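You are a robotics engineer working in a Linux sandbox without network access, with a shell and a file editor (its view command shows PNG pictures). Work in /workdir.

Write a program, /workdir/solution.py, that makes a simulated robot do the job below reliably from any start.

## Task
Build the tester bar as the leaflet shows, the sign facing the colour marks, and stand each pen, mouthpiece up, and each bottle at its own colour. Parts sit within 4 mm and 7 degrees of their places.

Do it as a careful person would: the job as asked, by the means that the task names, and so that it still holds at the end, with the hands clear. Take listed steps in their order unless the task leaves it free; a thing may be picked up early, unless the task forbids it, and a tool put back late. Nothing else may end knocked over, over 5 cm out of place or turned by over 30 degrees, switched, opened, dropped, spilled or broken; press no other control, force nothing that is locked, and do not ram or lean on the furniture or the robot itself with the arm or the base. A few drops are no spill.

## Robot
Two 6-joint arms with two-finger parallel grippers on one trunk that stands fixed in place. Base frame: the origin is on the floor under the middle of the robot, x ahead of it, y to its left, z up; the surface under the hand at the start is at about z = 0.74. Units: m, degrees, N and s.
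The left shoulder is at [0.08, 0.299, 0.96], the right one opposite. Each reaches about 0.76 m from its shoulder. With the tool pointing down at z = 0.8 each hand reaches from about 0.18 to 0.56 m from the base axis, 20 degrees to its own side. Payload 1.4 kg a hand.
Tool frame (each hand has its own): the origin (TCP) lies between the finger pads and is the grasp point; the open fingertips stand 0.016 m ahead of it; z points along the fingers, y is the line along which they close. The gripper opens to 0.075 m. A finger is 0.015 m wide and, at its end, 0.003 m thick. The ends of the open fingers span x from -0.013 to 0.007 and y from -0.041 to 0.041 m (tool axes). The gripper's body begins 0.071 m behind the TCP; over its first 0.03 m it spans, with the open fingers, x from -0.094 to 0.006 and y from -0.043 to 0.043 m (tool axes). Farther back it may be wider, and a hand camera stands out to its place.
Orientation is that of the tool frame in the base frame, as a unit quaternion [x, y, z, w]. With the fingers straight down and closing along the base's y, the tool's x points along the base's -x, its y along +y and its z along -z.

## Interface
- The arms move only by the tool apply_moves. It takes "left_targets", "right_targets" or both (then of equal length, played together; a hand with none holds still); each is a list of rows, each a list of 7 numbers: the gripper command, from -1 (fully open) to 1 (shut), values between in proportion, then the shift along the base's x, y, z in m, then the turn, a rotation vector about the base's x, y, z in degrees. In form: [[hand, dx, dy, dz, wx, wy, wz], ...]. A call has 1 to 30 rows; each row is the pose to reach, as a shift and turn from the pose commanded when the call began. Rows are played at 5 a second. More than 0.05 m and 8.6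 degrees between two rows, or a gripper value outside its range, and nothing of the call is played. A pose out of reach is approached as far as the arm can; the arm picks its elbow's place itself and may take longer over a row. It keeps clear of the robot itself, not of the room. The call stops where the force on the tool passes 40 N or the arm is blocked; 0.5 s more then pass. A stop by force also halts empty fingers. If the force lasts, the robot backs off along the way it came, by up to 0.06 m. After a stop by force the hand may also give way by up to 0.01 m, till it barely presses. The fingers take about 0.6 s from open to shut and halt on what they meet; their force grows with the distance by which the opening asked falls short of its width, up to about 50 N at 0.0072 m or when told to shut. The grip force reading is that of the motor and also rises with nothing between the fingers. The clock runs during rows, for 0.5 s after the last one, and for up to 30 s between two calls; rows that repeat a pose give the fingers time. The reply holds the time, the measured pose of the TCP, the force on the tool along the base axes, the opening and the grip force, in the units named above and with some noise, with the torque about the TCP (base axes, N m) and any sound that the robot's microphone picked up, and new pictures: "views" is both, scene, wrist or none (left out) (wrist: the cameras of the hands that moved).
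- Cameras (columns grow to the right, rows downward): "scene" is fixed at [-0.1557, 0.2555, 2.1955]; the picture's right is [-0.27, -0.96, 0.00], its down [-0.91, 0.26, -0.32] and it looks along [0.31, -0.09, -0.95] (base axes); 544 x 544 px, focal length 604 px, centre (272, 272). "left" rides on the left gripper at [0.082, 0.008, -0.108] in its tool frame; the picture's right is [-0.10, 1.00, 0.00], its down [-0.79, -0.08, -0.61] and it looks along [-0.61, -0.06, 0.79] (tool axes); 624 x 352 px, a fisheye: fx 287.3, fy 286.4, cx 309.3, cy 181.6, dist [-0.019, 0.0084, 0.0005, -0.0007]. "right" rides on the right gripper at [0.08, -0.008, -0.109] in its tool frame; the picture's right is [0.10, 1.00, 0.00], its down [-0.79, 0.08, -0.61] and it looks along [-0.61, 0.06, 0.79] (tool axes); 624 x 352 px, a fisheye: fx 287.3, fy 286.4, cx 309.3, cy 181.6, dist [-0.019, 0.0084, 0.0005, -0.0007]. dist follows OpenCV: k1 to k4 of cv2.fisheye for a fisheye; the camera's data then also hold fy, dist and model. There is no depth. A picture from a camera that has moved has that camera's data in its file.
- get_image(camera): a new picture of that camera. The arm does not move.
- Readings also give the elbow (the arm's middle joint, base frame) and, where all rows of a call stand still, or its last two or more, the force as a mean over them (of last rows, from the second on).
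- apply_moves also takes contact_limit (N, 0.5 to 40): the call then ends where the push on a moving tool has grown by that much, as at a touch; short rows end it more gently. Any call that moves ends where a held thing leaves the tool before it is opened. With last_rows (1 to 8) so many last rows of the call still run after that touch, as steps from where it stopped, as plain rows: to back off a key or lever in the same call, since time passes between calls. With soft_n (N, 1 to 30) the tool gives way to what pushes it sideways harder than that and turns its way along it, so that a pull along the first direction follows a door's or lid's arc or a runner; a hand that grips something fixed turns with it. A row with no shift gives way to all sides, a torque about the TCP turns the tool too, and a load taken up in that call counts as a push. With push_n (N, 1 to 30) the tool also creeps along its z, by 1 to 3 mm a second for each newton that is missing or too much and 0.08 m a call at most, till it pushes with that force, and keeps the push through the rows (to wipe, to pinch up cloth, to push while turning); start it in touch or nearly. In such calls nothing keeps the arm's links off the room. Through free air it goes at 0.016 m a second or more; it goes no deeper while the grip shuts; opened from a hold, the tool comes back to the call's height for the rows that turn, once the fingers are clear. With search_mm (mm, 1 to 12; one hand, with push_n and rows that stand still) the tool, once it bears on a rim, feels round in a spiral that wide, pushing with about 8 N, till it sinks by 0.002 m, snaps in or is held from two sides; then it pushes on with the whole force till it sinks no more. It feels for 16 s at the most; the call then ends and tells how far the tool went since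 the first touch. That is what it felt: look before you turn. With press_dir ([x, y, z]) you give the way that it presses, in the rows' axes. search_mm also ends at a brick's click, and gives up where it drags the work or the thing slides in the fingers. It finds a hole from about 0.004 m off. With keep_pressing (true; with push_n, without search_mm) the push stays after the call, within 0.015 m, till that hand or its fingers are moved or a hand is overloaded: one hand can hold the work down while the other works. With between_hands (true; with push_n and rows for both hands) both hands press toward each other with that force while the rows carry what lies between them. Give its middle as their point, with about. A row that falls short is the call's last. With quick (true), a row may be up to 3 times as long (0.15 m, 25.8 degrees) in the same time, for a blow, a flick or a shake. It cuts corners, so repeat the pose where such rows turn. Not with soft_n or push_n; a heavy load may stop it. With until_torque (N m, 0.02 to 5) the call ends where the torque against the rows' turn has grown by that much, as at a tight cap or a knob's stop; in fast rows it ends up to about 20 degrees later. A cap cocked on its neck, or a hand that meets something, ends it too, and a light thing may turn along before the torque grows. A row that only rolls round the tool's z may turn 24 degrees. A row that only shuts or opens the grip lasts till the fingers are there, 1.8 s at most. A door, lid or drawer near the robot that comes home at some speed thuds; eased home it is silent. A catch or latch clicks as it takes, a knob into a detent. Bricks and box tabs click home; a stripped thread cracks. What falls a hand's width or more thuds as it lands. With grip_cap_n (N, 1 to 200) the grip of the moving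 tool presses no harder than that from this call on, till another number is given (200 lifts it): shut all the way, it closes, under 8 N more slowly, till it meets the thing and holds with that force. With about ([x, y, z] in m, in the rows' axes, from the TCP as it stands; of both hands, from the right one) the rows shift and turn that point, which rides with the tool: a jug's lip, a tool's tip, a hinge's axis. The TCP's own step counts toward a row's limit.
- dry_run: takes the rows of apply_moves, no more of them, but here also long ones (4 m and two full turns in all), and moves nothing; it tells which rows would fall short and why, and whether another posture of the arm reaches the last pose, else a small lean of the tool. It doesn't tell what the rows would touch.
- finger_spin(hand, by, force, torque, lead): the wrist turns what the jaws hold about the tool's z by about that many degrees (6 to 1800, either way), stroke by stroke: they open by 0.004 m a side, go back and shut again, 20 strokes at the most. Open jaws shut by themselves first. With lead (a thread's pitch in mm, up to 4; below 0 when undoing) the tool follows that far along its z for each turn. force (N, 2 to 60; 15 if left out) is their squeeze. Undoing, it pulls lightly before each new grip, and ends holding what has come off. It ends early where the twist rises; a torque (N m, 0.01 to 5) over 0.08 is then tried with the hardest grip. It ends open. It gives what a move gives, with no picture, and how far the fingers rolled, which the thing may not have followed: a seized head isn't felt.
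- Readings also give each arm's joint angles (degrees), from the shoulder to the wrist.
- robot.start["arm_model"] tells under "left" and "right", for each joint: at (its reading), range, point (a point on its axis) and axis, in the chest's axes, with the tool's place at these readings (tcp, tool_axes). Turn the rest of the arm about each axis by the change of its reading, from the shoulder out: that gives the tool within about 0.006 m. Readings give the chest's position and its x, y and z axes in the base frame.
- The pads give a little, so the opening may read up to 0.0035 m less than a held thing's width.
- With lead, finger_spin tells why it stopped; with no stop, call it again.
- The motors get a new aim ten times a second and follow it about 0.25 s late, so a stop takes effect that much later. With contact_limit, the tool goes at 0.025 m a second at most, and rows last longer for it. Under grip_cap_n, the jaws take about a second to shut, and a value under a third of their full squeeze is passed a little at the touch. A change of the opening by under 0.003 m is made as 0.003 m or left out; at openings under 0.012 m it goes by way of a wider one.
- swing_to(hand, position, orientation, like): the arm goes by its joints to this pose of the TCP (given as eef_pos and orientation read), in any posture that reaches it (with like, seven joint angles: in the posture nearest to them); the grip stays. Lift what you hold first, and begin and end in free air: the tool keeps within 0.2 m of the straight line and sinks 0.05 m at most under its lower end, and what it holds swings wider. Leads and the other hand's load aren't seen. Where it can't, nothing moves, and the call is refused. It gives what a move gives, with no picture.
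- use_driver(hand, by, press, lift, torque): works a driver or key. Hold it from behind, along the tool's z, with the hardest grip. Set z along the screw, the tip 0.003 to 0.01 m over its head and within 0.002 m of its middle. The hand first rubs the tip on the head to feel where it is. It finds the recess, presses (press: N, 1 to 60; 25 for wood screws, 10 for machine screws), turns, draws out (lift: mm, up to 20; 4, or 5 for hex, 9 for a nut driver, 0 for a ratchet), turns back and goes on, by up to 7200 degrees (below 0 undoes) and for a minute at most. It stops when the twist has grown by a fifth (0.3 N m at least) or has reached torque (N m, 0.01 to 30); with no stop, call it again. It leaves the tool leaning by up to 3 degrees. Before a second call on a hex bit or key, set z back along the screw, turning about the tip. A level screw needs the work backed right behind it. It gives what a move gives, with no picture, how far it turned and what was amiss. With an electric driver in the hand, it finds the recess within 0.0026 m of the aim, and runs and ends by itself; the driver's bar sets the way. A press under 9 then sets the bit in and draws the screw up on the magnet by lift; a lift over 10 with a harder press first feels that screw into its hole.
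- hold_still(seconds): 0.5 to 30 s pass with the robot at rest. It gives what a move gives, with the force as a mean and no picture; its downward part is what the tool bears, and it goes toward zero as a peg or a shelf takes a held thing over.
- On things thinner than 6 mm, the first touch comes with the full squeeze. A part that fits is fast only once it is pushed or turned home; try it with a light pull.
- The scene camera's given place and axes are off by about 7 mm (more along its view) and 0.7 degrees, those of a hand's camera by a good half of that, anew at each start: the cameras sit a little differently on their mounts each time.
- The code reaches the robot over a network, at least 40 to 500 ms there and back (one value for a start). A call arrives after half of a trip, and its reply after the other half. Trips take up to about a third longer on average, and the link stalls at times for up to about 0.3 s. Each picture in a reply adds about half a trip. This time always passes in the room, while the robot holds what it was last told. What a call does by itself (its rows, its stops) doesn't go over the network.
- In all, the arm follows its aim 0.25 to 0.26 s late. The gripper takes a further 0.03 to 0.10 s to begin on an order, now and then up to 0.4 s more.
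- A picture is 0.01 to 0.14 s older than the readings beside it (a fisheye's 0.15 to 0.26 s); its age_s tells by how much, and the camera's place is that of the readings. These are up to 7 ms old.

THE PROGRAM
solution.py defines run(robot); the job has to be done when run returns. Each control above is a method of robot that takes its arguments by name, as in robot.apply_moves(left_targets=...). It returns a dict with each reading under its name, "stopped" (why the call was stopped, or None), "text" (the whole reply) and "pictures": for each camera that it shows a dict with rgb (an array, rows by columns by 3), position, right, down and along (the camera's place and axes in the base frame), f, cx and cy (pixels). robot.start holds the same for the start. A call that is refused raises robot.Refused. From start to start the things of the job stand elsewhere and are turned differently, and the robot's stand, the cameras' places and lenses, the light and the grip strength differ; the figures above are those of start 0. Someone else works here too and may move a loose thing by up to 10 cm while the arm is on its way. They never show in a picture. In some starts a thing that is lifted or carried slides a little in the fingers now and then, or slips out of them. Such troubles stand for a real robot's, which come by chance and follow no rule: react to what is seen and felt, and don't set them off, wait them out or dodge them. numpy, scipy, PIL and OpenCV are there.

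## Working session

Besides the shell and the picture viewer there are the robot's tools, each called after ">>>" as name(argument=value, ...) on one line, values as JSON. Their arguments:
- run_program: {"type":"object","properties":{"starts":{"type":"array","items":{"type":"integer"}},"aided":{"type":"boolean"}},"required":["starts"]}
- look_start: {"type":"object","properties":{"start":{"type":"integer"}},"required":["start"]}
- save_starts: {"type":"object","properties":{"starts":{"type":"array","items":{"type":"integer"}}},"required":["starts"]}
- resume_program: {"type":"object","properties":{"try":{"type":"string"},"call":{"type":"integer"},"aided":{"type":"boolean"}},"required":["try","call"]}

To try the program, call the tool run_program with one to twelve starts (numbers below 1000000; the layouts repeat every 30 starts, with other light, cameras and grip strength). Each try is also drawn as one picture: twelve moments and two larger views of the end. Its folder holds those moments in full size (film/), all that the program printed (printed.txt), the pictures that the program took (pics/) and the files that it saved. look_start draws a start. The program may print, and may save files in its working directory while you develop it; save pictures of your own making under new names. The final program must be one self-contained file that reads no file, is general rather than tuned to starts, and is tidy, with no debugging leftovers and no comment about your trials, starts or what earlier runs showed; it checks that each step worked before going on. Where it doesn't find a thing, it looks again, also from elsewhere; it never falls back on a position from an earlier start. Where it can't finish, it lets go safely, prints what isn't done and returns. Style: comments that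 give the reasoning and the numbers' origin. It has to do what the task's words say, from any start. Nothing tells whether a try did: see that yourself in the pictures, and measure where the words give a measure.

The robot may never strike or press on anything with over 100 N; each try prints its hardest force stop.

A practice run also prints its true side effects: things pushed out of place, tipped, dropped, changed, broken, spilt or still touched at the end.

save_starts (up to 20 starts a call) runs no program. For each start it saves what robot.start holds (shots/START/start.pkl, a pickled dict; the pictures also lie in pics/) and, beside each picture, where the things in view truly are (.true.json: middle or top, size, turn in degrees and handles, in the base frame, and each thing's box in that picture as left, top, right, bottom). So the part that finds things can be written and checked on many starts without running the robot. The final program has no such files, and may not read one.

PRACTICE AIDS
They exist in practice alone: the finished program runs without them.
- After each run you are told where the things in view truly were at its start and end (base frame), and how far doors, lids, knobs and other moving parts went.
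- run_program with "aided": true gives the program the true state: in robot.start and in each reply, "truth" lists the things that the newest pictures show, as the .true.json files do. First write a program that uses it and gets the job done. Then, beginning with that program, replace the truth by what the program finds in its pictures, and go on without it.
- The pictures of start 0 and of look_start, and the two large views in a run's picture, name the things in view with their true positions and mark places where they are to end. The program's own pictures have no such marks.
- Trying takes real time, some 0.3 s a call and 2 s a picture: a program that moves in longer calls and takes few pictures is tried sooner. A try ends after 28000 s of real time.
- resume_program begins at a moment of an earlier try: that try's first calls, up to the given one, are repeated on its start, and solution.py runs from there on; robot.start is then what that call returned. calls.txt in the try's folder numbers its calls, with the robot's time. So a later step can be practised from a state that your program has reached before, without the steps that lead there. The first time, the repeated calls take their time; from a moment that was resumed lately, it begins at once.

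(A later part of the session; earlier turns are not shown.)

```bash
cd /workdir && cat src/35_bench.py src/40_arm.py
```

```text
# ---------------------------------------------------------------- the things on the table

MATCH = 0.45  # a thing's template scores 0.55 or more on the thing, and below 0.4 on the rest of the room
PITCHES = {"base": PITCH, "shelf rest": PITCH, "pen block": 45}  # of the things that repeat themselves along their length
# How parts lie once they have fallen. A flat sign is too wide for the fingers, so it is not sought.
FALLEN = {"pen": [shift(z=PEN_RADIUS * MM) @ turn("x", -90)], "bottle": [shift(z=BOTTLE_RADIUS * MM) @ turn("x", -90)],
          "shelf": [np.eye(4)], "side panel": [shift(z=3 * MM) @ turn("y", angle) for angle in (-90, 90)], "sign": []}


def on_table(root, mm, degrees):
    """Uncertainty of a thing on the table, and the frame in which it holds. A fallen part may lean on something."""
    if root.fallen:
        return spread(mm, degrees), shift(*root.middle)
    return spread((mm, mm, 0.1), (0.03, 0.03, 0 if root.name == "bottle" else degrees)), root.world


def label(part):
    return f"{part.colour} {part.name}" if part.colour else part.name


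class Bench(Belief):
    """The job's things. Those that stand on the table are roots; the parts hang on their stands."""

    def __init__(self):
        super().__init__()
        # The scene camera's error (7 mm, and 0.7 degrees over 1.4 m) shifts all that it sees alike.
        # So the camera and the things hang on one frame, and a closer look at one corrects them all.
        self.table = self.add(Node("table", None, shift(0.4, 0.1, TABLE_Z)), spread((20, 20, 0.5), (0, 0, 1)))
        self.roots = []
        self.leaflet = self.root("leaflet", leaflet_shape())
        self.base = self.root("base", base_shape())
        # The stands' holes are 12 mm deep or more and leave the parts a play of some 2 degrees.
        stand = self.root("panel block", block_shape(120, 76, 18))
        self.panels = [self.part("side panel", stand, (x, 0, 6), panel_shape(), spread((0.5, 0.5, 0.1), (0.2, 1.2, 0.3)))
                       for x in (-30, 30)]
        stand = self.root("shelf rest", rest_shape())
        self.shelf = self.part("shelf", stand, (0, 0, 14), shelf_shape(), spread((1.5, 1.5, 0.1), (0.03, 0.03, 1)))
        stand = self.root("sign block", block_shape(120, 50, 18))
        self.sign = self.part("sign", stand, (0, 0, 6), sign_shape(), spread((1, 0.5, 0.1), (2, 0.1, 0.3)))
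        stand = self.root("pen block", block_shape(220, 48, 27))
        self.pens = [self.part("pen", stand, (45 * k, 0, 6), pen_shape(), spread((0.5, 0.5, 0.1), (1, 1, 0)))
                     for k in range(-2, 3)]
        self.bottles = [self.root("bottle", bottle_shape(colour)) for colour in COLOURS.values()]
        for bottle, name in zip(self.bottles, COLOURS):
            bottle.colour = name

    def root(self, name, solids):
        node = self.add(Node(name, self.table, solids=solids), np.zeros(6))
        height, most = {"base": (BASE_HEIGHT * MM, 180), "bottle": (0, 0)}.get(name, (0, 48))
        node.rests = [(flat(0, 0, -90, height), most)]  # facing the robot, or turned by up to so many degrees
        node.lost = True
        self.roots.append(node)
        return node

    def part(self, name, stand, place, solids, sigma):
        return self.add(Node(name, stand, shift(*np.array(place) * MM), solids), sigma)

    def lose(self, thing):
        """Note that a thing is not where it was thought to be. If it is a part, it may have fallen."""
        if thing.name in FALLEN:
            thing.rests = [(np.eye(4), 0)] * (thing.name == "bottle") + [(rest, 180) for rest in FALLEN[thing.name]]
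        if thing not in self.roots:
            self.roots.append(thing)
        thing.parent, thing.lost = self.table, True

    def stand(self, root, world, mm, degrees):
        root.fallen = root.name in FALLEN and (root.name != "bottle" or tilt_of(world) > 45)
        self.hang(root, self.table, world, np.zeros(6))
        self.loosen(root, *on_table(root, mm, degrees))
        root.lost = False

    def standing(self):
        return [root for root in self.roots if root.parent is self.table and not root.lost]

    def sweep(self, picture, middle, reach):
        """Search a picture for the lost things. Returns those that it places."""
        def best_place(root):
            found, beyond = [(0, None)], (0.12 * (root is self.leaflet), 0)  # it stands behind the things to be reached
            for root.local, most in root.rests:
                found += self.search(picture, root, np.add(middle, beyond), reach, np.arange(-most, most + 1, 12))
            return max(found, key=lambda result: result[0])

        def place(root):
            score, world = best_place(root)
            DEBUG(root.colour or root.name, round(float(score), 2), end='; ')
            if score > (0 if root is self.leaflet else MATCH):  # that only counts as an obstacle, so its best match will do
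                self.stand(root, world, 5, 2.5)

        # Large things go first, as they hide false matches. One bottle may pass for another, so the surest come next
        # and the brown one last: its dull pattern suits them all.
        lost = [root for root in self.roots if root.lost]
        for root in lost:
            if root not in self.bottles:
                place(root)
        for bottle in sorted((root for root in lost if root in self.bottles),
                             key=lambda root: 1 if root.colour == "brown" else -best_place(root)[0]):
            place(bottle)
        return [root for root in lost if not root.lost and root is not self.leaflet]

    def measure_table(self, picture):
        """Take the table's extent as the hull of the things on it and of the even colour round them."""
        feet = np.vstack([apply(root.world, root.corners) for root in self.standing()])
        grid = np.stack(np.meshgrid(np.arange(0.1, 0.62, 0.01), np.arange(-0.6, 0.8, 0.01), [TABLE_Z]), -1)[:, :, 0]
        self.edges = ConvexHull(feet[:, :2]).equations
        among, seen = self.over_table(grid[..., :2]) > 0, tones(sample(picture.smooth, picture.pixels(grid)))
        alike = (np.abs(seen - np.median(seen[among], 0)) < (0.4, 0.07, 0.07)).all(-1)
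        _, patches = cv2.connectedComponents(cv2.morphologyEx(alike.astype(np.uint8), cv2.MORPH_OPEN, np.ones((3, 3))))
        top = np.isin(patches, patches[among]) & (patches > 0)
        self.edges = ConvexHull(np.vstack([feet, grid[top]])[:, :2]).equations

    def over_table(self, points):
        """How far points lie inside the table's edge."""
        return -(points @ self.edges[:, :2].T + self.edges[:, 2]).max(-1)


# ---------------------------------------------------------------- one arm

# Both were measured: the first by pressing on the table, the second in steps of 0.1 degrees.
STIFFNESS = np.array([80, 80, 80, 10, 10, 10]) * DEG  # N m per degree
FRICTION = np.array([0.15, 0.72, 0.5, 0.35, 0.25, 0.27])  # degrees by which a moving joint trails its aim
# By how much the cameras find the joints off their readings: lastingly, and from posture to posture.
OFFSET, PLAY = np.array([2, 0.8, 0.8, 2.5, 1.5, 2.5]) * DEG, 0.15 * DEG
FULL_OPENING, FINGERTIP = 0.075, 0.016

# Spheres round the links: the joint's index, the middle in its frame, the radius.
LINKS = ([(1, (0, 0, z), radius) for z, radius in ((0, 0.06), (0.09, 0.05), (0.18, 0.05), (0.264, 0.05))]
         + [(2, (x, 0, 0.06), 0.045) for x in (0.0, 0.06, 0.12, 0.18, 0.245)]
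         + [(3, (x, 0, z), 0.038) for x, z in ((0, -0.04), (0.07, -0.074))]
         + [(6, (x, 0, z), 0.018) for x, z in ((0.01, -0.115), (0.035, -0.115), (0.06, -0.115), (0.082, -0.113))])
ELBOW, WRIST = 4, 9  # how many of the spheres come before these
PALM_SKIN, FINGER_SKIN = skin(palm_shape(), 14), skin(finger_shape(1), 7)


class Arm:
    """Moves one arm to true poses, in spite of the offsets, sag and friction of its joints."""

    def __init__(self, rig, side):
        self.rig, self.side, bench, start = rig, side, rig.bench, rig.robot.start
        self.joints = bench.add(Joints(side), np.r_[OFFSET, [PLAY] * 6])
        self.palm = bench.add(Node("palm", self.joints, solids=palm_shape()))
        self.fingers = {sign: bench.add(Node("finger", self.palm, solids=finger_shape(sign))) for sign in (-1, 1)}
        self.links = [bench.add(Node("link", solids=[solid])) for solid in link_shapes()]
        self.held = self.plan = None
        self.calibrated = False
        self.read(start)
        mount = inverse(self.tool) @ camera_pose(start["pictures"][side])
        self.camera = bench.add(Node("camera", self.joints, mount), spread(4, 0.5))
        self.aim, self.grip = self.joints.readings, FULL_OPENING
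        self.sag = np.zeros(6)

    @property
    def tool(self):
        return self.joints.world

    @property
    def load(self):
        """Points on the held part, in the tool's frame."""
        return self.held and apply(self.held.local, self.held.skin)

    @property
    def bereft(self):
        """Whether the fingers have closed on the place of the part that they held."""
        return self.held and self.width < kind_of(self.held).width / 2

    def read(self, reply):
        # The angles come rounded to 0.1 degrees; the tool's position tells some of the lost digits.
        q = np.delete(reply[self.side + "_joint angles"], 2)
        position = forward(self.side, q)[:3, 3]
        J = tool_jacobian(self.side, q, position)[:3] * DEG
        q += J.T @ np.linalg.solve(J @ J.T + (0.1 * MM / 0.03) ** 2 * np.eye(3), reply[self.side + "_eef_pos"] - position)
        keep = np.exp(-np.abs(q - self.joints.readings) / 6)  # the play is another after some degrees
        self.rig.bench.fade(self.joints.slots[6:], keep, PLAY)
        self.joints.errors = self.joints.errors * np.r_[np.ones(6), keep]
        self.joints.read(q)
        for link, frame in zip(self.links, link_frames(self.side, self.joints.angles)[1:]):
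            link.local = frame
        self.width = reply[self.side + "_grip_width"]
        for sign, finger in self.fingers.items():
            finger.local = shift(y=sign * (self.width + MM) / 2)  # the gap is 1 mm wider than it reads

    def solve(self, T):
        return solve_joints(self.side, T)

    def spheres(self, q, opening, load=None):
        """Middles and radii that cover the arm in a posture, with the points of a load."""
        frames = link_frames(self.side, q)
        finger = FINGER_SKIN + [0, opening / 2, 0]
        points = np.vstack([PALM_SKIN, finger, finger * [1, -1, 1]] + ([] if load is None else [load]))
        return (np.vstack([[apply(frames[k], middle) for k, middle, _ in LINKS], apply(frames[6], points)]),
                np.r_[[radius for _, _, radius in LINKS], np.zeros(len(points))])

    def send(self, aims, pace=1.0, rest=1, **options):
        """Play a line of joint aims."""
        poses, aims = [], np.clip(aims, JOINT_MIN - STRETCH + 0.5, JOINT_MAX - 0.5)
        for a, b in zip([self.aim, *aims], aims):
            # At full pace a row is half as long as the longest allowed.
            distance, angle = apart(forward(self.side, a), forward(self.side, b))
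            rows = int(max(distance / 0.025, angle / 5, np.abs(b - a).max() / 5) / pace) + 1
            poses += [a + (b - a) * (k + 1) / rows for k in range(rows)]
        poses += [poses[-1]] * rest
        for chunk in np.array_split(poses, (len(poses) + 29) // 30):
            origin = forward(self.side, self.aim)
            rows = [[1 - 2 * self.grip / FULL_OPENING, *(T[:3, 3] - origin[:3, 3]), *rotation_vector(T @ inverse(origin)) / DEG]
                    for T in (forward(self.side, q) for q in chunk)]
            reply = self.rig.call("apply_moves", **{self.side + "_targets": np.array(rows).tolist()}, **options)
            self.aim = chunk[-1]
            if reply["stopped"] or "hand out of reach" in reply["text"]:
                self.renew_aim()
                raise Trouble(f"the {self.side} arm stopped: {reply['stopped'] or 'a row fell short'}")
            if self.bereft:
                raise Trouble(f"the {self.side} hand is empty")

    def renew_aim(self):
        """Rows count from the last command, which is unknown after a stop; a swing to the present pose renews it."""
        self.aim = self.joints.readings  # near enough, should the swing be refused
        aim = self.aim + self.sag
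        T = forward(self.side, aim)
        with contextlib.suppress(Trouble):
            self.rig.call("swing_to", hand=self.side, position=T[:3, 3].tolist(), like=np.insert(aim, 2, 0).tolist(),
                          orientation=Rotation.from_matrix(T[:3, :3]).as_quat().tolist())
            self.aim = aim

    def follow(self, postures, pace=1.0):
        """Go through true postures in free air. Each joint's aim leads by its sag and its friction."""
        aims, aim, at = [], self.aim, self.joints.readings
        for posture in postures:
            wanted = posture - self.joints.offsets
            moves = np.abs(wanted - at) > 0.05
            aim = np.where(moves, wanted + self.sag + np.sign(wanted - at) * FRICTION, aim)
            at = np.where(moves, wanted, at)
            aims.append(aim)
        self.send(aims, pace)
        self.sag += 0.35 * np.clip(at - self.joints.readings, -0.8, 0.8)  # a part only, as joints stick and slip

    def line(self, T, pace=0.4):
        """Take the tool straight to a pose."""
        distance, angle = apart(self.tool, T)
        steps = int(max(distance / 0.012, angle / 4)) + 1
        postures = self.solve(np.array([blend(self.tool, T, (k + 1) / steps) for k in range(steps)]))
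        if joint_room(postures[-1]) < -4:
            raise Trouble("a pose is out of reach")
        self.follow(postures, pace)

    def creep(self, points, goals):
        """Bring points of the tool a short way to their goals by the stiff joints, which make the smaller jumps."""
        q, here = self.joints.angles, apply(self.tool, points)
        weights = np.array([1, 1, 1, 0, 0, 1 if np.ptp(points, axis=0).max() > 0.03 else 0])
        J = np.vstack([tool_jacobian(self.side, q, point)[:3] for point in here]) * DEG * weights
        self.follow([q + np.linalg.solve(J.T @ J + (0.2 * MM) ** 2 * np.eye(6), J.T @ (goals - here).ravel())], 0.25)

    def settle(self, T, points=np.zeros((1, 3)), tolerance=1.5 * MM):
        """Go to a pose and bring points of the tool as near to their places as the sticking joints allow."""
        for tries in range(7):
            distance, angle = apart(self.tool, T)
            if distance > 10 * MM and tries >= 3:
                self.relax()
                raise Trouble(f"something holds the {self.side} hand back")
            if distance > 8 * MM or angle > 1:
                self.line(T)
            elif np.linalg.norm((apply(T, points) - apply(self.tool, points)) * (1, 1, 0.6), axis=1).max() > tolerance:
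                self.creep(points, apply(T, points))
            else:
                break

    def press(self, T, point, force, pace=0.25):
        """Go toward a pose, at which a point of the tool is to press down with a force.

        The wrist is eight times softer than the arm, so each joint's aim leads by its own share."""
        q = self.solve(T)
        lead = -force * tool_jacobian(self.side, q, apply(T, point))[2] / STIFFNESS
        self.send([q - self.joints.offsets + self.sag + lead + FRICTION * np.tanh((q - self.joints.angles + lead / 2) / 0.2)], pace)

    def relax(self):
        """Stop pressing on whatever the hand touches."""
        self.send([self.joints.readings + self.sag])

        self.grip = opening
        self.send([self.aim], rest=0)
```

```bash
cd /workdir && cat src/45_rig.py
```

```text
# ---------------------------------------------------------------- the robot as a whole

BODY = [box((-400, 160), span(0, 470), (600, 895), DARK), box((-400, 60), span(0, 90), (600, 1800), DARK)]  # plate, mast
ROOMY = 25 * MM  # clearance on the way: twice what the arm strays from its line
SURE = 0.72  # with so many of its edges shown, a thing is not sought elsewhere


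class Rig:
    """Both arms, their cameras and what they have seen."""

    def __init__(self, robot):
        self.robot, self.bench = robot, Bench()
        self.arms = [Arm(self, side) for side in SIDES]
        self.hands = [self.bench.add(Node("plate", None, shift(0.015), BODY[:1]))]  # ahead by the scene camera's error
        self.hands += [body for arm in self.arms for body in self.bench.family(arm.palm) + arm.links]
        table = self.bench.table
        self.overhead = Node("camera", table, inverse(table.world) @ camera_pose(robot.start["pictures"]["scene"]))

    def call(self, name, **arguments):
        try:
            reply = getattr(self.robot, name)(**arguments)
        except self.robot.Refused as refusal:
            raise Trouble(f"the robot refused a move: {refusal}") from refusal
        for arm in self.arms:
            arm.read(reply)
        return reply

    def other(self, arm):
        return self.arms[1 - self.arms.index(arm)]

    # ------------------------------------------------------------ room to move

    def obstacles(self, ignore=()):
        """The things on the table, each as its middle, its radius, its inverse pose and its hull."""
        return [(body.middle, body.radius, inverse(body.world), body.hull)
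                for body in self.bench.bodies() if self.bench.table in body.lineage() and body not in ignore]

    def clearance(self, arm, q, opening, obstacles, load=None, floor=TABLE_Z, body=8 * MM):
        """Distance, up to 60 mm, of an arm in a posture from the obstacles, the robot's body and the table.

        The hand may come 15 mm nearer to its own upper arm, as that distance is known better."""
        points, radii = arm.spheres(q, opening, load)
        least = min([0.06, (points[:, 2] - radii).min() - floor,
                     (cdist(points[:ELBOW], points[WRIST:]) - radii[:ELBOW, None] - radii[WRIST:]).min() + 15 * MM]
                    + [(solid.distance(points[2:]) - radii[2:]).min() - body for solid in BODY])
        for centre, radius, view, hull in obstacles:
            near = np.sum((points - centre) ** 2, 1) < (radius + least + radii) ** 2
            if near.any():
                least = min(least, (hull.distance(apply(view, points[near])) - radii[near]).min())
        return least

    def gap(self, arm, q, other_q):
        """Distance between one arm in a posture and the other arm in its own, less what the robot itself keeps."""
        (a, ra), (b, rb) = (one.spheres(posture, one.grip, one.load) for one, posture in ((arm, q), (self.other(arm), other_q)))
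        some_a, some_b = ((r > 0) | (np.arange(len(r)) % 8 == 0) for r in (ra, rb))
        return (cdist(a[some_a], b[some_b]) - ra[some_a, None] - rb[some_b]).min() - 32 * MM

    def route(self, arm, goal):
        """The first of ever higher ways to a posture that is roomy, else the roomiest: (clearance, postures)."""
        def climb(q, height, radius):
            """Postures straight up and in. The last is held for a moment, as the trailing arm would cut the corner."""
            T = forward(arm.side, q)
            out = np.r_[T[:2, 3] - shoulder(arm.side)[:2], 0]
            move = [0, 0, max(height - T[2, 3], 0)] - out * max(1 - radius / np.linalg.norm(out), 0)
            poses = np.array([shift(*part * move) @ T for part in (0.25, 0.5, 0.75, 1, 1, 1)])
            return list(np.clip(arm.solve(poses), JOINT_MIN + 4, JOINT_MAX - 4))

        def room(q):
            """The robot watches over its body itself, so that needs less; it is not to outweigh the things."""
            return np.array([self.clearance(arm, q, arm.grip, obstacles, arm.load, body=-12 * MM), self.gap(arm, q, other)])

        start, obstacles, other = arm.joints.angles, self.obstacles(), self.other(arm).joints.angles
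        ends, ways = [(forward(arm.side, q)[:3, 3], room(q)) for q in (start, goal)], []
        for lift in (None, (0.88, 0.6), (0.93, 0.55), (0.98, 0.5), (0.98, 0.4), (1.03, 0.42), (1.08, 0.35), (1.05, 0.27)):
            way = [start, goal] if lift is None else [start, *climb(start, *lift), *climb(goal, *lift)[::-1], goal]
            spare = 1.0
            for a, b in zip(way, way[1:]):
                for q in np.linspace(a, b, int(np.ceil(np.abs((b - a) * [1, 1, 1, 0.6, 0.6, 0.3]).sum() / 3.5)) + 1)[1:]:
                    # Near its ends a way cannot have much more room than the ends have.
                    here = forward(arm.side, q)[:3, 3]
                    need = np.min([0.8 * end - 2 * MM + 0.15 * np.linalg.norm(here - at) for at, end in ends], 0)
                    spare = min(spare, *room(q) - np.minimum(need, ROOMY))
            ways.append((spare, way[1:]))
            if spare >= 0:
                break
        return max(ways, key=lambda way: way[0])

    def travel(self, arm, goal):
        """Go to a posture on a clear way; the other arm makes room if it has to."""
        spare, way = self.route(arm, goal)
        other = self.other(arm)
        if spare < 0 or self.gap(arm, goal, other.joints.angles) < 2 * ROOMY:
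            self.park(other)
            spare, way = self.route(arm, goal)
        if spare < -0.5 * ROOMY:
            raise Trouble(f"the {arm.side} arm finds no clear way")
        arm.follow(way)
        miss = apart(arm.tool, forward(arm.side, goal))[0]
        DEBUG(f"   way {spare / MM:.0f} miss {miss / MM:.0f}", end="")
        if miss > 0.02:  # twice what sag and friction account for
            arm.relax()
            arm.line(shift(z=0.03) @ arm.tool)
            raise Trouble(f"something holds the {arm.side} hand back")

    def park(self, arm, outward=15):
        """Draw an arm in, above all things, and turn it outward."""
        yaw = SIDES[arm.side] * outward
        goal = arm.solve(hand(apply(flat(*shoulder(arm.side)[:2], yaw), (0.24, 0, 1.02)), yaw, 10))
        if np.abs(goal - arm.joints.angles).max() > 5:
            arm.follow(self.route(arm, goal)[1])

    def in_sight(self, eye, target, middles, radii):
        """Whether the line from a camera to a point passes some spheres by, but for its last 4 cm."""
        line = target - eye
        along = np.clip((middles - eye) @ unit(line), 0, np.linalg.norm(line) - 0.04)
        return (np.linalg.norm(middles - eye - np.outer(along, unit(line)), axis=1) - radii).min() > 6 * MM

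    def viewpoints(self, arm, target, distance, toward, busy=()):
        """Postures from which the hand's camera sees a point, best first.

        Best is at that distance, along one of those headings and 45 degrees down. The other arm may be in any
        busy posture. The lens is so wide that the hand may point past the target, which often makes room."""
        ranges = np.array([(-100, 100), (15, 65), (-60, 60), (-42, 42), (13, 25), (0.9, 2.4)])
        yaw, down, roll, skew, gaze, far = self.bench.random.uniform(*ranges.T, (5000, 6)).T
        yaw += heading(arm.side, target)
        sight = Rotation.from_euler("ZYX", np.c_[yaw, down, roll], degrees=True)
        poses = np.tile(np.eye(4), (len(yaw), 1, 1))
        # The line of sight leans from the tool's z toward the fingers by gaze, so that it passes beyond their tips.
        poses[:, :3, :3] = (sight * Rotation.from_euler("ZY", np.c_[skew, gaze - 90], degrees=True)).as_matrix() @ DOWN[:3, :3]
        eyes = target - sight.apply((distance, 0, 0)) * far[:, None]
        poses[:, :3, 3] = eyes - poses[:, :3, :3] @ arm.camera.local[:3, 3]
        postures, aside = arm.solve(poses), np.abs(wrap(yaw[:, None] - np.ravel(toward))).min(1)
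        costs = strain(postures) + 2.5 * far + (aside / 35) ** 2 + ((down - 45) / 25) ** 2 + (skew / 35) ** 2 + ((gaze - 22) / 12) ** 2
        obstacles, other = self.obstacles(), self.other(arm)
        things = [body for body in self.bench.bodies() if self.bench.table in body.lineage()]
        screens = [other.spheres(posture, other.width) for posture in busy[1:3]]
        order = np.argsort(costs)[:np.isfinite(costs).sum()]
        for q, eye in zip(postures[order], eyes[order]):
            if (all(self.in_sight(eye, target, *screen) for screen in screens)
                    and self.clearance(arm, q, arm.grip, obstacles, arm.load) > 1.5 * ROOMY
                    and all(self.gap(arm, q, posture) > ROOMY for posture in busy)
                    and cast(things, eye, unit(target - eye)[None])[0][0] > np.linalg.norm(target - eye) - 0.025
                    and self.in_sight(eye, target, *[a[:WRIST] for a in arm.spheres(q, 0)])):
                yield q

    def face(self, arm, target, distance, toward):
        """Bring a hand's camera to one of the best viewpoints. Returns whether that worked."""
        for q in itertools.islice(self.viewpoints(arm, target, distance, toward), 4):
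            with contextlib.suppress(Trouble):
                self.travel(arm, q)
                return True
        return False

    # ------------------------------------------------------------ seeing

    def picture(self, arm=None):
        """A new picture of a hand's camera or, with no arm, of the scene camera."""
        name = arm.side if arm else "scene"
        picture = Picture(self.robot.get_image(camera=name)["pictures"][name], arm.camera if arm else self.overhead)
        if arm and not arm.calibrated and not arm.held:
            self.calibrate(arm, picture)
        return picture

    def locate(self, picture, root, slack=None, frame=None, gain=0.04):
        """Fit a thing, with all that hangs on it, to a picture. Returns the share of its edges that it shows.

        It is tried where it is believed to be, and moved within some slack if that gains enough edges."""
        bench = self.bench
        family = bench.family(root)
        best = bench.fit(picture, family)
        if best[0][None] < 0.94 - gain:
            tight = bench.covariance.copy()
            if slack is not None:
                bench.loosen(root, slack, frame)
            step = bench.align(picture, root, self.hands)
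            moved = best if step is None else bench.fit(picture, family, step)
            if gain > 0.05: DEBUG('   jump?', label(root), round(best[0][None], 2), round(moved[0][None], 2), ((moved[1] - best[1])[root.slots] / spread(1, 1)).round().astype(int))
            best = moved if moved[0][None] > best[0][None] + gain else best
            bench.covariance = tight
        if best[0][None] >= SHOWN:
            bench.accept(*best[1:])
        self.shares = best[0]
        return best[0][None]

    def calibrate(self, arm, picture):
        """Tell how a camera sits from the fingers in its picture, if both can be made out there.

        A fit can lock on to one finger alone, so it is begun from all over the camera's range of error."""
        bench, fits = self.bench, []
        for offset in itertools.product((-4, 0, 4), (-4, 0, 4), (-10, -5, 0, 5, 10)):
            step = np.zeros(len(bench.covariance))
            step[arm.camera.slots[:3]] = np.array(offset) * MM
            fits.append(bench.fit(picture, list(arm.fingers.values()), step))
        shares, *best = max(fits, key=lambda fit: fit[0][None])
        arm.calibrated = all(shares[finger] >= 0.65 for finger in arm.fingers.values())
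        DEBUG("calibrate", arm.side, [round(shares[finger], 2) for finger in arm.fingers.values()], (best[0][arm.camera.slots] / spread(1, 1)).round(1))
        if arm.calibrated:
            bench.accept(*best)

    def in_view(self, picture, root):
        """Whether a picture should show enough of a thing's edges to place it by."""
        return len(Edges(picture, self.bench.bodies(), self.bench.family(root)).owner) >= 30

    def edge_on(self, picture, part):
        """Whether a picture shows a plate within 20 degrees of edge-on, which tells little of where it is."""
        size = np.ptp(part.corners, axis=0)
        toward = unit(apply(inverse(part.world), picture.camera.world[:3, 3]) - part.centre)
        return size.min() < 8 * MM and abs(toward[size.argmin()]) < 0.35

    def find(self, picture, root):
        """Place a thing that stands on the table, even if someone has moved it. Returns whether that worked."""
        bench = self.bench
        bench.loosen(root, *on_table(root, 0.5, 0.2))
        for part in bench.family(root)[1:]:  # parts rattle in their holes
            bench.loosen(part, spread((0.2, 0.2, 0.05), (0.2, 0.2, 0.05)))
        before = bench.snapshot()
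        share = self.locate(picture, root, *on_table(root, 8, 4))
        best, shares = bench.snapshot(), self.shares

        def try_at(world, gain):
            nonlocal best, share, shares
            bench.recall(before)
            bench.stand(root, world, 5, 2.5)
            better = self.locate(picture, root) > max(share + gain, SHOWN)
            if better:
                DEBUG("   moved?", label(root), round(share, 2), round(self.shares[None], 2), apart(world, root.parent.world @ best[0][root]))
                best, share, shares = bench.snapshot(), self.shares[None], self.shares
            bench.recall(best)
            return better

        if share < SURE:
            yaws = [0] if root.name == "bottle" and not root.fallen else np.arange(-48, 49, 12)
            for score, world in bench.search(picture, root, root.middle[:2], (0.115, 0.115), yaws, 2):
                if score > MATCH:
                    try_at(world, 0.08)
        # A row of holes or pens shows most of its edges even when it is taken to lie some places off.
        for move in [shift(k * PITCHES[root.name] * MM) for k in (-1, 1) if root.name in PITCHES]:
            while bench.vote(picture, root, move, self.hands) > 0.25 and try_at(root.world @ move, -0.1):
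                pass
        self.shares = shares
        return share >= SHOWN

    def look_at(self, root, arm, picture=None, aside=0):
        """Place a thing with a hand's camera: from where it is and, failing that, from elsewhere."""
        if picture and self.find(picture, root):
            return picture
        family = self.bench.family(root)
        target = np.mean([body.middle for body in family], 0)
        for turn_ in (0, 40, -40):
            if self.face(arm, target, 0.27, heading(arm.side, target) + aside + turn_):
                picture = self.picture(arm)
                if self.find(picture, root):
                    return picture
        self.bench.lose(root)
        raise Trouble(f"the {label(root)} is not where it was")
```

```bash
cd /workdir && cat src/50_plan.py
```

```text
# ---------------------------------------------------------------- ways to handle each kind of part

# Heights from the base's top, as the cameras see them. Parts come to rest on its rims 1 mm above that.
SLOT_FLOOR, PEN_FLOOR, BOTTLE_FLOOR, RIM = -13.5, -5.0, -9.5, 1.0
SHELF_LEVEL, FORK = SLOT_FLOOR + PANEL_BODY, PANEL_TOP - PANEL_BODY
HOVER_UP, HOVER_BACK = 0.012, 0.022  # a carried part stops this far over its first gate, and drawn back along the fingers


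class Kind:
    """How a kind of part is gripped and brought to its seat. Lengths are given in mm.

    Gates are the heights over the seat at which the part has to enter something; ends are its
    points that do so; sides are the headings, in the seat's frame, along which it is best watched."""

    def __init__(self, width, opening, grasps, gates, sides, lift=None, ends=((0, 0, 0),), spins=(0,), seat_spins=(0,), tips=(0,)):
        self.width, self.opening, self.sides = width * MM, opening * MM, np.array(sides)
        self.gates, self.ends = np.array(gates) * MM, np.array(ends) * MM
        self.grasps = [hand(np.array(point) * MM, yaw, pitch) @ shift(z=0 if lift else -FINGERTIP) for _, point, yaw, pitch in grasps]
        self.picks, self.puts = list(itertools.product(spins, tips)), seat_spins
        self.pick_costs = np.array([[grasp[0] + tip / 6 for _, tip in self.picks] for grasp in grasps])
        self.put_costs = np.array([(min(abs(spin), 180 - spin) / 20) ** 2 for spin in self.puts])
        self.pick_poses = np.array([[self.pick_way(grasp, *pick, lift) for pick in self.picks] for grasp in self.grasps])
        self.homes = np.array([[[turn("z", spin) @ grasp @ shift(z=-back) for back in (HOVER_BACK, 0, 0, 0.05)]
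                                for spin in self.puts] for grasp in self.grasps])

    @staticmethod
    def pick_way(grasp, spin, tip, lift):
        """Tool poses in the part's frame: standing off, at the part, holding it, having drawn it out.

        A sign beyond the upright hand's reach is tipped toward the robot, about its block's front edge."""
        edge = shift(0, -25 * MM, -6 * MM)
        tipped = edge @ turn("x", tip) @ inverse(edge)
        entry = pose((tipped @ grasp)[:3, :3], grasp[:3, 3])
        drawn = tipped @ shift(z=lift * MM) @ grasp if lift else entry @ shift(z=-0.04)
        return turn("z", spin) @ np.array([entry @ shift(z=-0.055), entry, tipped @ grasp, drawn])

    def put_poses(self, seat, grasp=slice(None)):
        """Tool poses for each spin at a seat: hovering, at the first gate, home, withdrawn."""
        return np.array([shift(z=height) for height in (self.gates[0] + HOVER_UP, self.gates[0], 0, 0)]) @ seat @ self.homes[grasp]


LONG = [(-SLOT_X, 0, 0), (SLOT_X, 0, 0)]
ROUND = dict(sides=(120, 150, 60, 30), seat_spins=(0, -10, 10, -22, 22))
SEATS = {"side panel": dict(gates=[RIM - SLOT_FLOOR], sides=(0, 180), ends=[(0, -30, 0), (0, 30, 0)]),
         "shelf": dict(gates=[TAB_TOP - PANEL_BODY], sides=(90, -90), ends=LONG, seat_spins=(0, 180)),
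         "sign": dict(gates=[FORK + NOTCH, FORK, NOTCH], sides=(90, -90), ends=LONG),
         "pen": dict(gates=[SHELF_LEVEL + 6 - PEN_FLOOR, RIM - PEN_FLOOR], **ROUND),
         "bottle": dict(gates=[RIM - BOTTLE_FLOOR], **ROUND)}

# A grasp is its cost, the TCP in the part's frame, and the hand's heading and pitch there. The heights
# keep the fingertips clear of the base (panel), the table (shelf), the shelf (pen) and the bottle's shoulder.
# A bottle is taken by its cap, as the fingers' wide roots then pass over the pen behind it. Pitched
# farther along the shelf or the sign, the gripper's body or the camera would come down on it.
KINDS = {
    "side panel": Kind(6, 26, [((pitch / 45) ** 2, (0, -4, 46), yaw, pitch) for yaw in (90, -90) for pitch in (0, 15, 30, 45)],
                       lift=35, **SEATS["side panel"]),
    "shelf": Kind(42, 62, [((pitch / 35) ** 2, (0, 0, 6.5), 0, pitch) for pitch in (0, 15, 30, -12, -24)],
                  lift=30, spins=(0, 180), **SEATS["shelf"]),
    "sign": Kind(4, 26, [((pitch / 35) ** 2, (0, 0, 78), yaw, pitch) for yaw in (0, 180) for pitch in (-22, -11, 0, 15, 30, 38)],
                 lift=30, tips=range(0, 31, 3), **SEATS["sign"]),
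    "pen": Kind(14, 32, [(((pitch - 30) / 22) ** 2, (0, 0, 95), 90, pitch) for pitch in range(25, 66, 5)],
                lift=45, spins=range(0, 360, 12), **SEATS["pen"]),
    "bottle": Kind(14.6, 30, [(((pitch - 40) / 20) ** 2, (0, 0, 60.5), 90, pitch) for pitch in (32, 40, 48, -20)],
                   lift=30, spins=range(0, 360, 12), **SEATS["bottle"]),
}

# A fallen part is taken with the fingertips, whose place is given here, just over the table. The hand leans toward
# the part's foot by the 33 degrees that its body allows, so that it is short of level once the part is upright.
# Square grasps serve to turn a part that lies the wrong way.
SLANTS = [(0, 1, 57), (0.5, 1, 65), (1, 1, 75), (3, 1, 90), (3, -1, -90)]
FALLEN_KINDS = {
    "side panel": Kind(60, 75, [(cost, (0, 0, 40), yaw + 90 * side, pitch) for cost, side, pitch in SLANTS[1:] for yaw in (90, -90)],
                       **SEATS["side panel"]),
    "shelf": Kind(42, 62, [(0, (0, 0, 1), 0, 0)], spins=(0, 180), **SEATS["shelf"]),
    "pen": Kind(14, 32, [(cost, (0, 3.5, 88), 90 * side, pitch) for cost, side, pitch in SLANTS], **SEATS["pen"]),
    "bottle": Kind(14.6, 30, [(cost, (0, 5, 51), 90 * side, pitch) for cost, side, pitch in SLANTS], **SEATS["bottle"]),
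}


def kind_of(part):
    return (FALLEN_KINDS if part.fallen else KINDS)[part.name]


Plan = collections.namedtuple("Plan", "cost arm grasp pick put")
NO_PLAN = Plan(np.inf, None, 0, 0, 0)

# The base is too wide for the fingers. They go 5 mm into two bottle holes, or into one and before the front edge.
# Each grip is the opening before and the width after shutting, the tool's pose, and a cost.
BASE_GRIPS = [(np.array(widths) * MM, hand(np.array([x, y, -5]) * MM, yaw + flip, pitch) @ shift(z=-FINGERTIP), cost + (pitch - 15) ** 2 / 900)
              for xs, y, yaw, widths, cost in (((-40, 0, 40), BOTTLE_ROW, 90, (75, 60), 0),
                                               ((-80, -40, 0, 40, 80), -52, 0, (36, 18), 0.5))
              for x in xs for flip in (0, 180) for pitch in (0, 18, 36)]


class Planner(Rig):
    """Chooses the arm and the grasp for each part, and where the base is to lie for all of them."""

    def __init__(self, robot):
        super().__init__(robot)
        self.shunned = collections.Counter()  # extra cost of the grasps that went wrong

    def seat(self, part):
        """The part's place in the base's frame, as the leaflet shows it."""
        if part.name == "side panel":
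            place = (SLOT_X * (2 * self.bench.panels.index(part) - 1), SLOT_Y, SLOT_FLOOR)
        elif part.name == "shelf":
            place = (0, SLOT_Y + TAB_Y, SHELF_LEVEL)
        elif part.name == "sign":
            place = (0, SLOT_Y + FORK_Y, SHELF_LEVEL - NOTCH)
        else:
            row = (PEN_ROW, PEN_FLOOR) if part.name == "pen" else (BOTTLE_ROW, BOTTLE_FLOOR)
            place = (PITCH * (list(COLOURS).index(part.colour) - 2), *row)
        return shift(*np.array(place) * MM)

    def penalty(self, arm, postures, opening, obstacles):
        """Cost of passing near things; some grasps are meant to come within 4 mm of the table."""
        least = min(self.clearance(arm, q, opening, obstacles, floor=TABLE_Z - 0.01) for q in postures)
        return np.inf if least < 2.5 * MM else max(0, 1 - least / (14 * MM)) ** 2 * 5

    def picks(self, part):
        """Postures and costs of taking a part, by arm, grasp and pick. A part in hand keeps its grasp."""
        kind = kind_of(part)
        postures = np.array([arm.solve(part.world @ kind.pick_poses) for arm in self.arms])
        costs = strain(postures).max(-1) + kind.pick_costs
        for k, arm in enumerate(self.arms):
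            costs[k] += np.array([self.shunned[part, arm, grasp] for grasp in range(len(kind.grasps))])[:, None]
            if arm.held is part:
                costs[:], costs[k, arm.plan.grasp, 0] = np.inf, 0
                break
            if arm.held:
                costs[k] = np.inf
        return postures, costs

    def choose(self, part, seat=None):
        """The cheapest way to take a part and, given a seat, to bring it there. Room is only checked for the favourites."""
        kind = kind_of(part)
        obstacles = self.obstacles([part] + [part.parent] * (part.parent is not self.bench.base))
        pick_postures, pick_costs = self.picks(part)
        put_postures = np.array([arm.solve(kind.put_poses(part.world if seat is None else seat)) for arm in self.arms])
        put_costs = strain(put_postures).max(-1) + kind.put_costs
        postures, costs, checked = (pick_postures, put_postures), (pick_costs, put_costs), set()
        if any(arm.held is part for arm in self.arms):
            checked.update((0, *index) for index in np.ndindex(pick_costs.shape))
        if seat is None:
            put_costs[:] = 0
            checked.update((1, *index) for index in np.ndindex(put_costs.shape))
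        while True:
            total = pick_costs.min(-1) + put_costs.min(-1)
            k, grasp = np.unravel_index(total.argmin(), total.shape)
            if total[k, grasp] == np.inf:
                return NO_PLAN
            best = [(stage, k, grasp, costs[stage][k, grasp].argmin()) for stage in (0, 1)]
            if checked.issuperset(best):
                return Plan(total[k, grasp], self.arms[k], grasp, best[0][3], best[1][3])
            stage, *index = next(option for option in best if option not in checked)
            costs[stage][tuple(index)] += self.penalty(self.arms[k], postures[stage][tuple(index)], kind.opening, obstacles)
            checked.add((stage, *index))

    def rehearse(self, parts, base_pose, skip=()):
        """Cost of bringing these parts to the base if it lay there, and some bottles stood elsewhere."""
        base = self.bench.base
        kept = [(node, (node.parent, node.local, node.lost)) for node in [base, *parts, *skip]]
        base.local, total = inverse(base.parent.world) @ base_pose, 0.0
        for bottle in skip:
            bottle.lost = True
        for part in parts:
            if part not in skip and not part.lost and total < np.inf:
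                total += self.choose(part, base_pose @ self.seat(part)).cost
                part.parent, part.local = base, self.seat(part)
        for node, state in kept:
            node.parent, node.local, node.lost = state
        return total

    def outline(self, root):
        """Points round a thing's shadow on the table."""
        corners = np.vstack([apply(body.world, body.corners)[:, :2] for body in self.bench.family(root)])
        corners = corners[ConvexHull(corners).vertices]
        return np.vstack([np.linspace(a, b, int(np.linalg.norm(b - a) / 0.01) + 1, endpoint=False)
                          for a, b in zip(corners, np.roll(corners, -1, 0))])

    @staticmethod
    def base_gaps(poses, points):
        """Distances of points on the table from the base's outline, for each of its poses."""
        local = (points - poses[:, None, :2, 3]) @ poses[:, :2, :2]
        beyond = np.abs(local) - (0.13, 0.06)
        return np.linalg.norm(np.maximum(beyond, 0), axis=-1) + np.minimum(beyond.max(-1), 0)

    def plan_slide(self, parts):
        """The poses through which to slide the base to a good place, and the bottles that are in its way."""
        bench, now = self.bench, self.bench.base.world
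        axes = [c + 0.015 * np.arange(min((low - c) // 0.015, 0), max((high - c) // 0.015, 0) + 1)
                for c, low, high in zip(now[:2, 3], (0.27, -0.08), (0.54, 0.36))] + [yaw_of(now) + np.arange(0, 360, 7.5)]
        poses = np.array([flat(*place, now[2, 3]) for place in itertools.product(*axes)])
        start = np.abs(poses - now).sum((1, 2)).argmin()
        standing = [root for root in bench.standing() if root is not bench.base]
        bottles = [root for root in standing if root.name == "bottle" and not root.fallen]
        points = np.vstack([self.outline(root) for root in standing if root not in bottles])
        # A bottle that only the steep grasp can take has to be stood elsewhere first, wherever the base goes.
        awkward = [bottle for bottle in bottles if self.choose(bottle).cost > 9]
        bottles = [bottle for bottle in bottles if bottle not in awkward]
        gap = np.concatenate([self.base_gaps(some, points).min(1) for some in np.array_split(poses, 60)])
        bottle_gaps = self.base_gaps(poses, np.reshape([bottle.world[:2, 3] for bottle in bottles], (-1, 2))) - BOTTLE_RADIUS * MM
        # The dragged base strays by about a centimetre. Its middle has to stay well on the table.
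        free = (gap > min(6 * MM, gap[start] - MM)) & (bench.over_table(poses[:, :2, 3]) > min(0.05, bench.over_table(now[:2, 3]) - MM))
        toll = 1 + 12 * np.maximum(1 - gap / 0.02, 0) ** 2 + 2 * (bottle_gaps < 0.02).sum(1)
        grid = np.arange(len(poses)).reshape([len(axis) for axis in axes])
        links = []
        for step in itertools.product((-1, 0, 1), repeat=3):
            inner = tuple(slice(max(k, 0), n + min(k, 0)) for k, n in zip(step[:2], grid.shape))
            a, b = grid[inner].ravel(), np.roll(grid, step, (0, 1, 2))[inner].ravel()
            links.append(np.c_[a, b, np.linalg.norm(step) * (toll[a] + toll[b]) / 2][free[a] & free[b] & (a != b)])
        a, b, length = np.vstack(links).T
        lengths, before = dijkstra(coo_matrix((length, (a.astype(int), b.astype(int))), (len(poses),) * 2),
                                   indices=start, return_predecessors=True)
        # Where it is to stay, all of its holes have to be over the table, and the marks toward the robot.
        holes = poses @ np.array([[x, y, 0, 1] for x in (-0.11, 0.11) for y in (-0.03, 0.04)]).T
        goals = np.flatnonzero((lengths < np.inf) & (poses[:, 0, 1] > 0) & (poses[:, 0, 3] < 0.5)
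                               & (bench.over_table(holes[:, :2].transpose(0, 2, 1)).min(1) > 0))
        costs = 0.06 * lengths[goals] + 1.5 * (bottle_gaps[goals] < 0.035).sum(1) + 3 * np.maximum(1 - gap[goals] / 0.03, 0)
        for part in [part for part in parts if part not in awkward and not part.lost]:
            kind, seats = kind_of(part), poses[goals] @ self.seat(part)
            cheapest = np.full(len(goals), np.inf)
            for arm, picks in zip(self.arms, self.picks(part)[1].min(-1)):
                for grasp in np.flatnonzero(picks < picks.min() + 2):
                    q = arm.solve(kind.put_poses(seats[:, None, None], grasp)[:, :, ::2])
                    cheapest = np.minimum(cheapest, picks[grasp] + (strain(q).max(-1) + kind.put_costs).min(1))
            goals, costs = goals[cheapest < np.inf], (costs + cheapest)[cheapest < np.inf]
        # So far only reach was weighed; the best of these places are rehearsed with all that stands around.
        tried, options = [], []
        for goal in goals[np.argsort(costs)]:
            if len(options) == 3 or len(tried) == 40:
                break
            if any(np.all(np.less(apart(poses[goal], other), (0.025, 10))) for other in tried):
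                continue
            tried.append(poses[goal])
            way = [goal]
            while way[0] != start:
                way.insert(0, before[way[0]])
            blocking = awkward + [bottle for bottle, gaps in zip(bottles, bottle_gaps[way].T)
                                  if len(way) > 1 and (gaps.min() < min(0.016, gaps[0] - MM) or gaps[-1] < 0.025)]
            cost = self.rehearse(parts, poses[goal], blocking) + 0.06 * lengths[goal] + 2.5 * len(blocking)
            if cost < np.inf:
                options.append((cost, poses[way], blocking))
        if not options:
            raise Trouble("there is no place for the base from which all parts can be reached")
        return min(options, key=lambda option: option[0])[1:]

    def plan_stroke(self, way):
        """The grip that takes the base farthest along its way: the arm, the widths, the grip, the poses."""
        obstacles, options = self.obstacles([self.bench.base]), []
        for arm, (widths, grip, cost) in itertools.product([arm for arm in self.arms if not arm.held], BASE_GRIPS):
            q = arm.solve(np.r_[[way[0] @ shift(z=0.045) @ grip], way @ grip])
            good = np.cumprod((joint_room(q) > 6) & (np.abs(q[:, 4] - 90) < 40)).sum()
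            if good > 2:
                options.append((good - 2 * cost - 2 * strain(q[:good]).mean(), good, arm, widths, grip, q))
        best = (-np.inf,)
        for merit, good, arm, widths, grip, q in sorted(options, key=lambda option: -option[0]):
            if merit > best[0]:
                # What stands on the base rides along, so it only counts at the first pose.
                clear = next((k for k in range(good) if self.clearance(
                    arm, q[k], widths[0], obstacles if k < 2 else self.obstacles(self.bench.family(self.bench.base))) < 6 * MM), good)
                if clear > 2 and merit - good + clear > best[0]:
                    best = (merit - good + clear, arm, widths, grip, way[:clear - 1])
        if len(best) == 1:
            raise Trouble("no hand can get a hold of the base")
        return best[1:]
```

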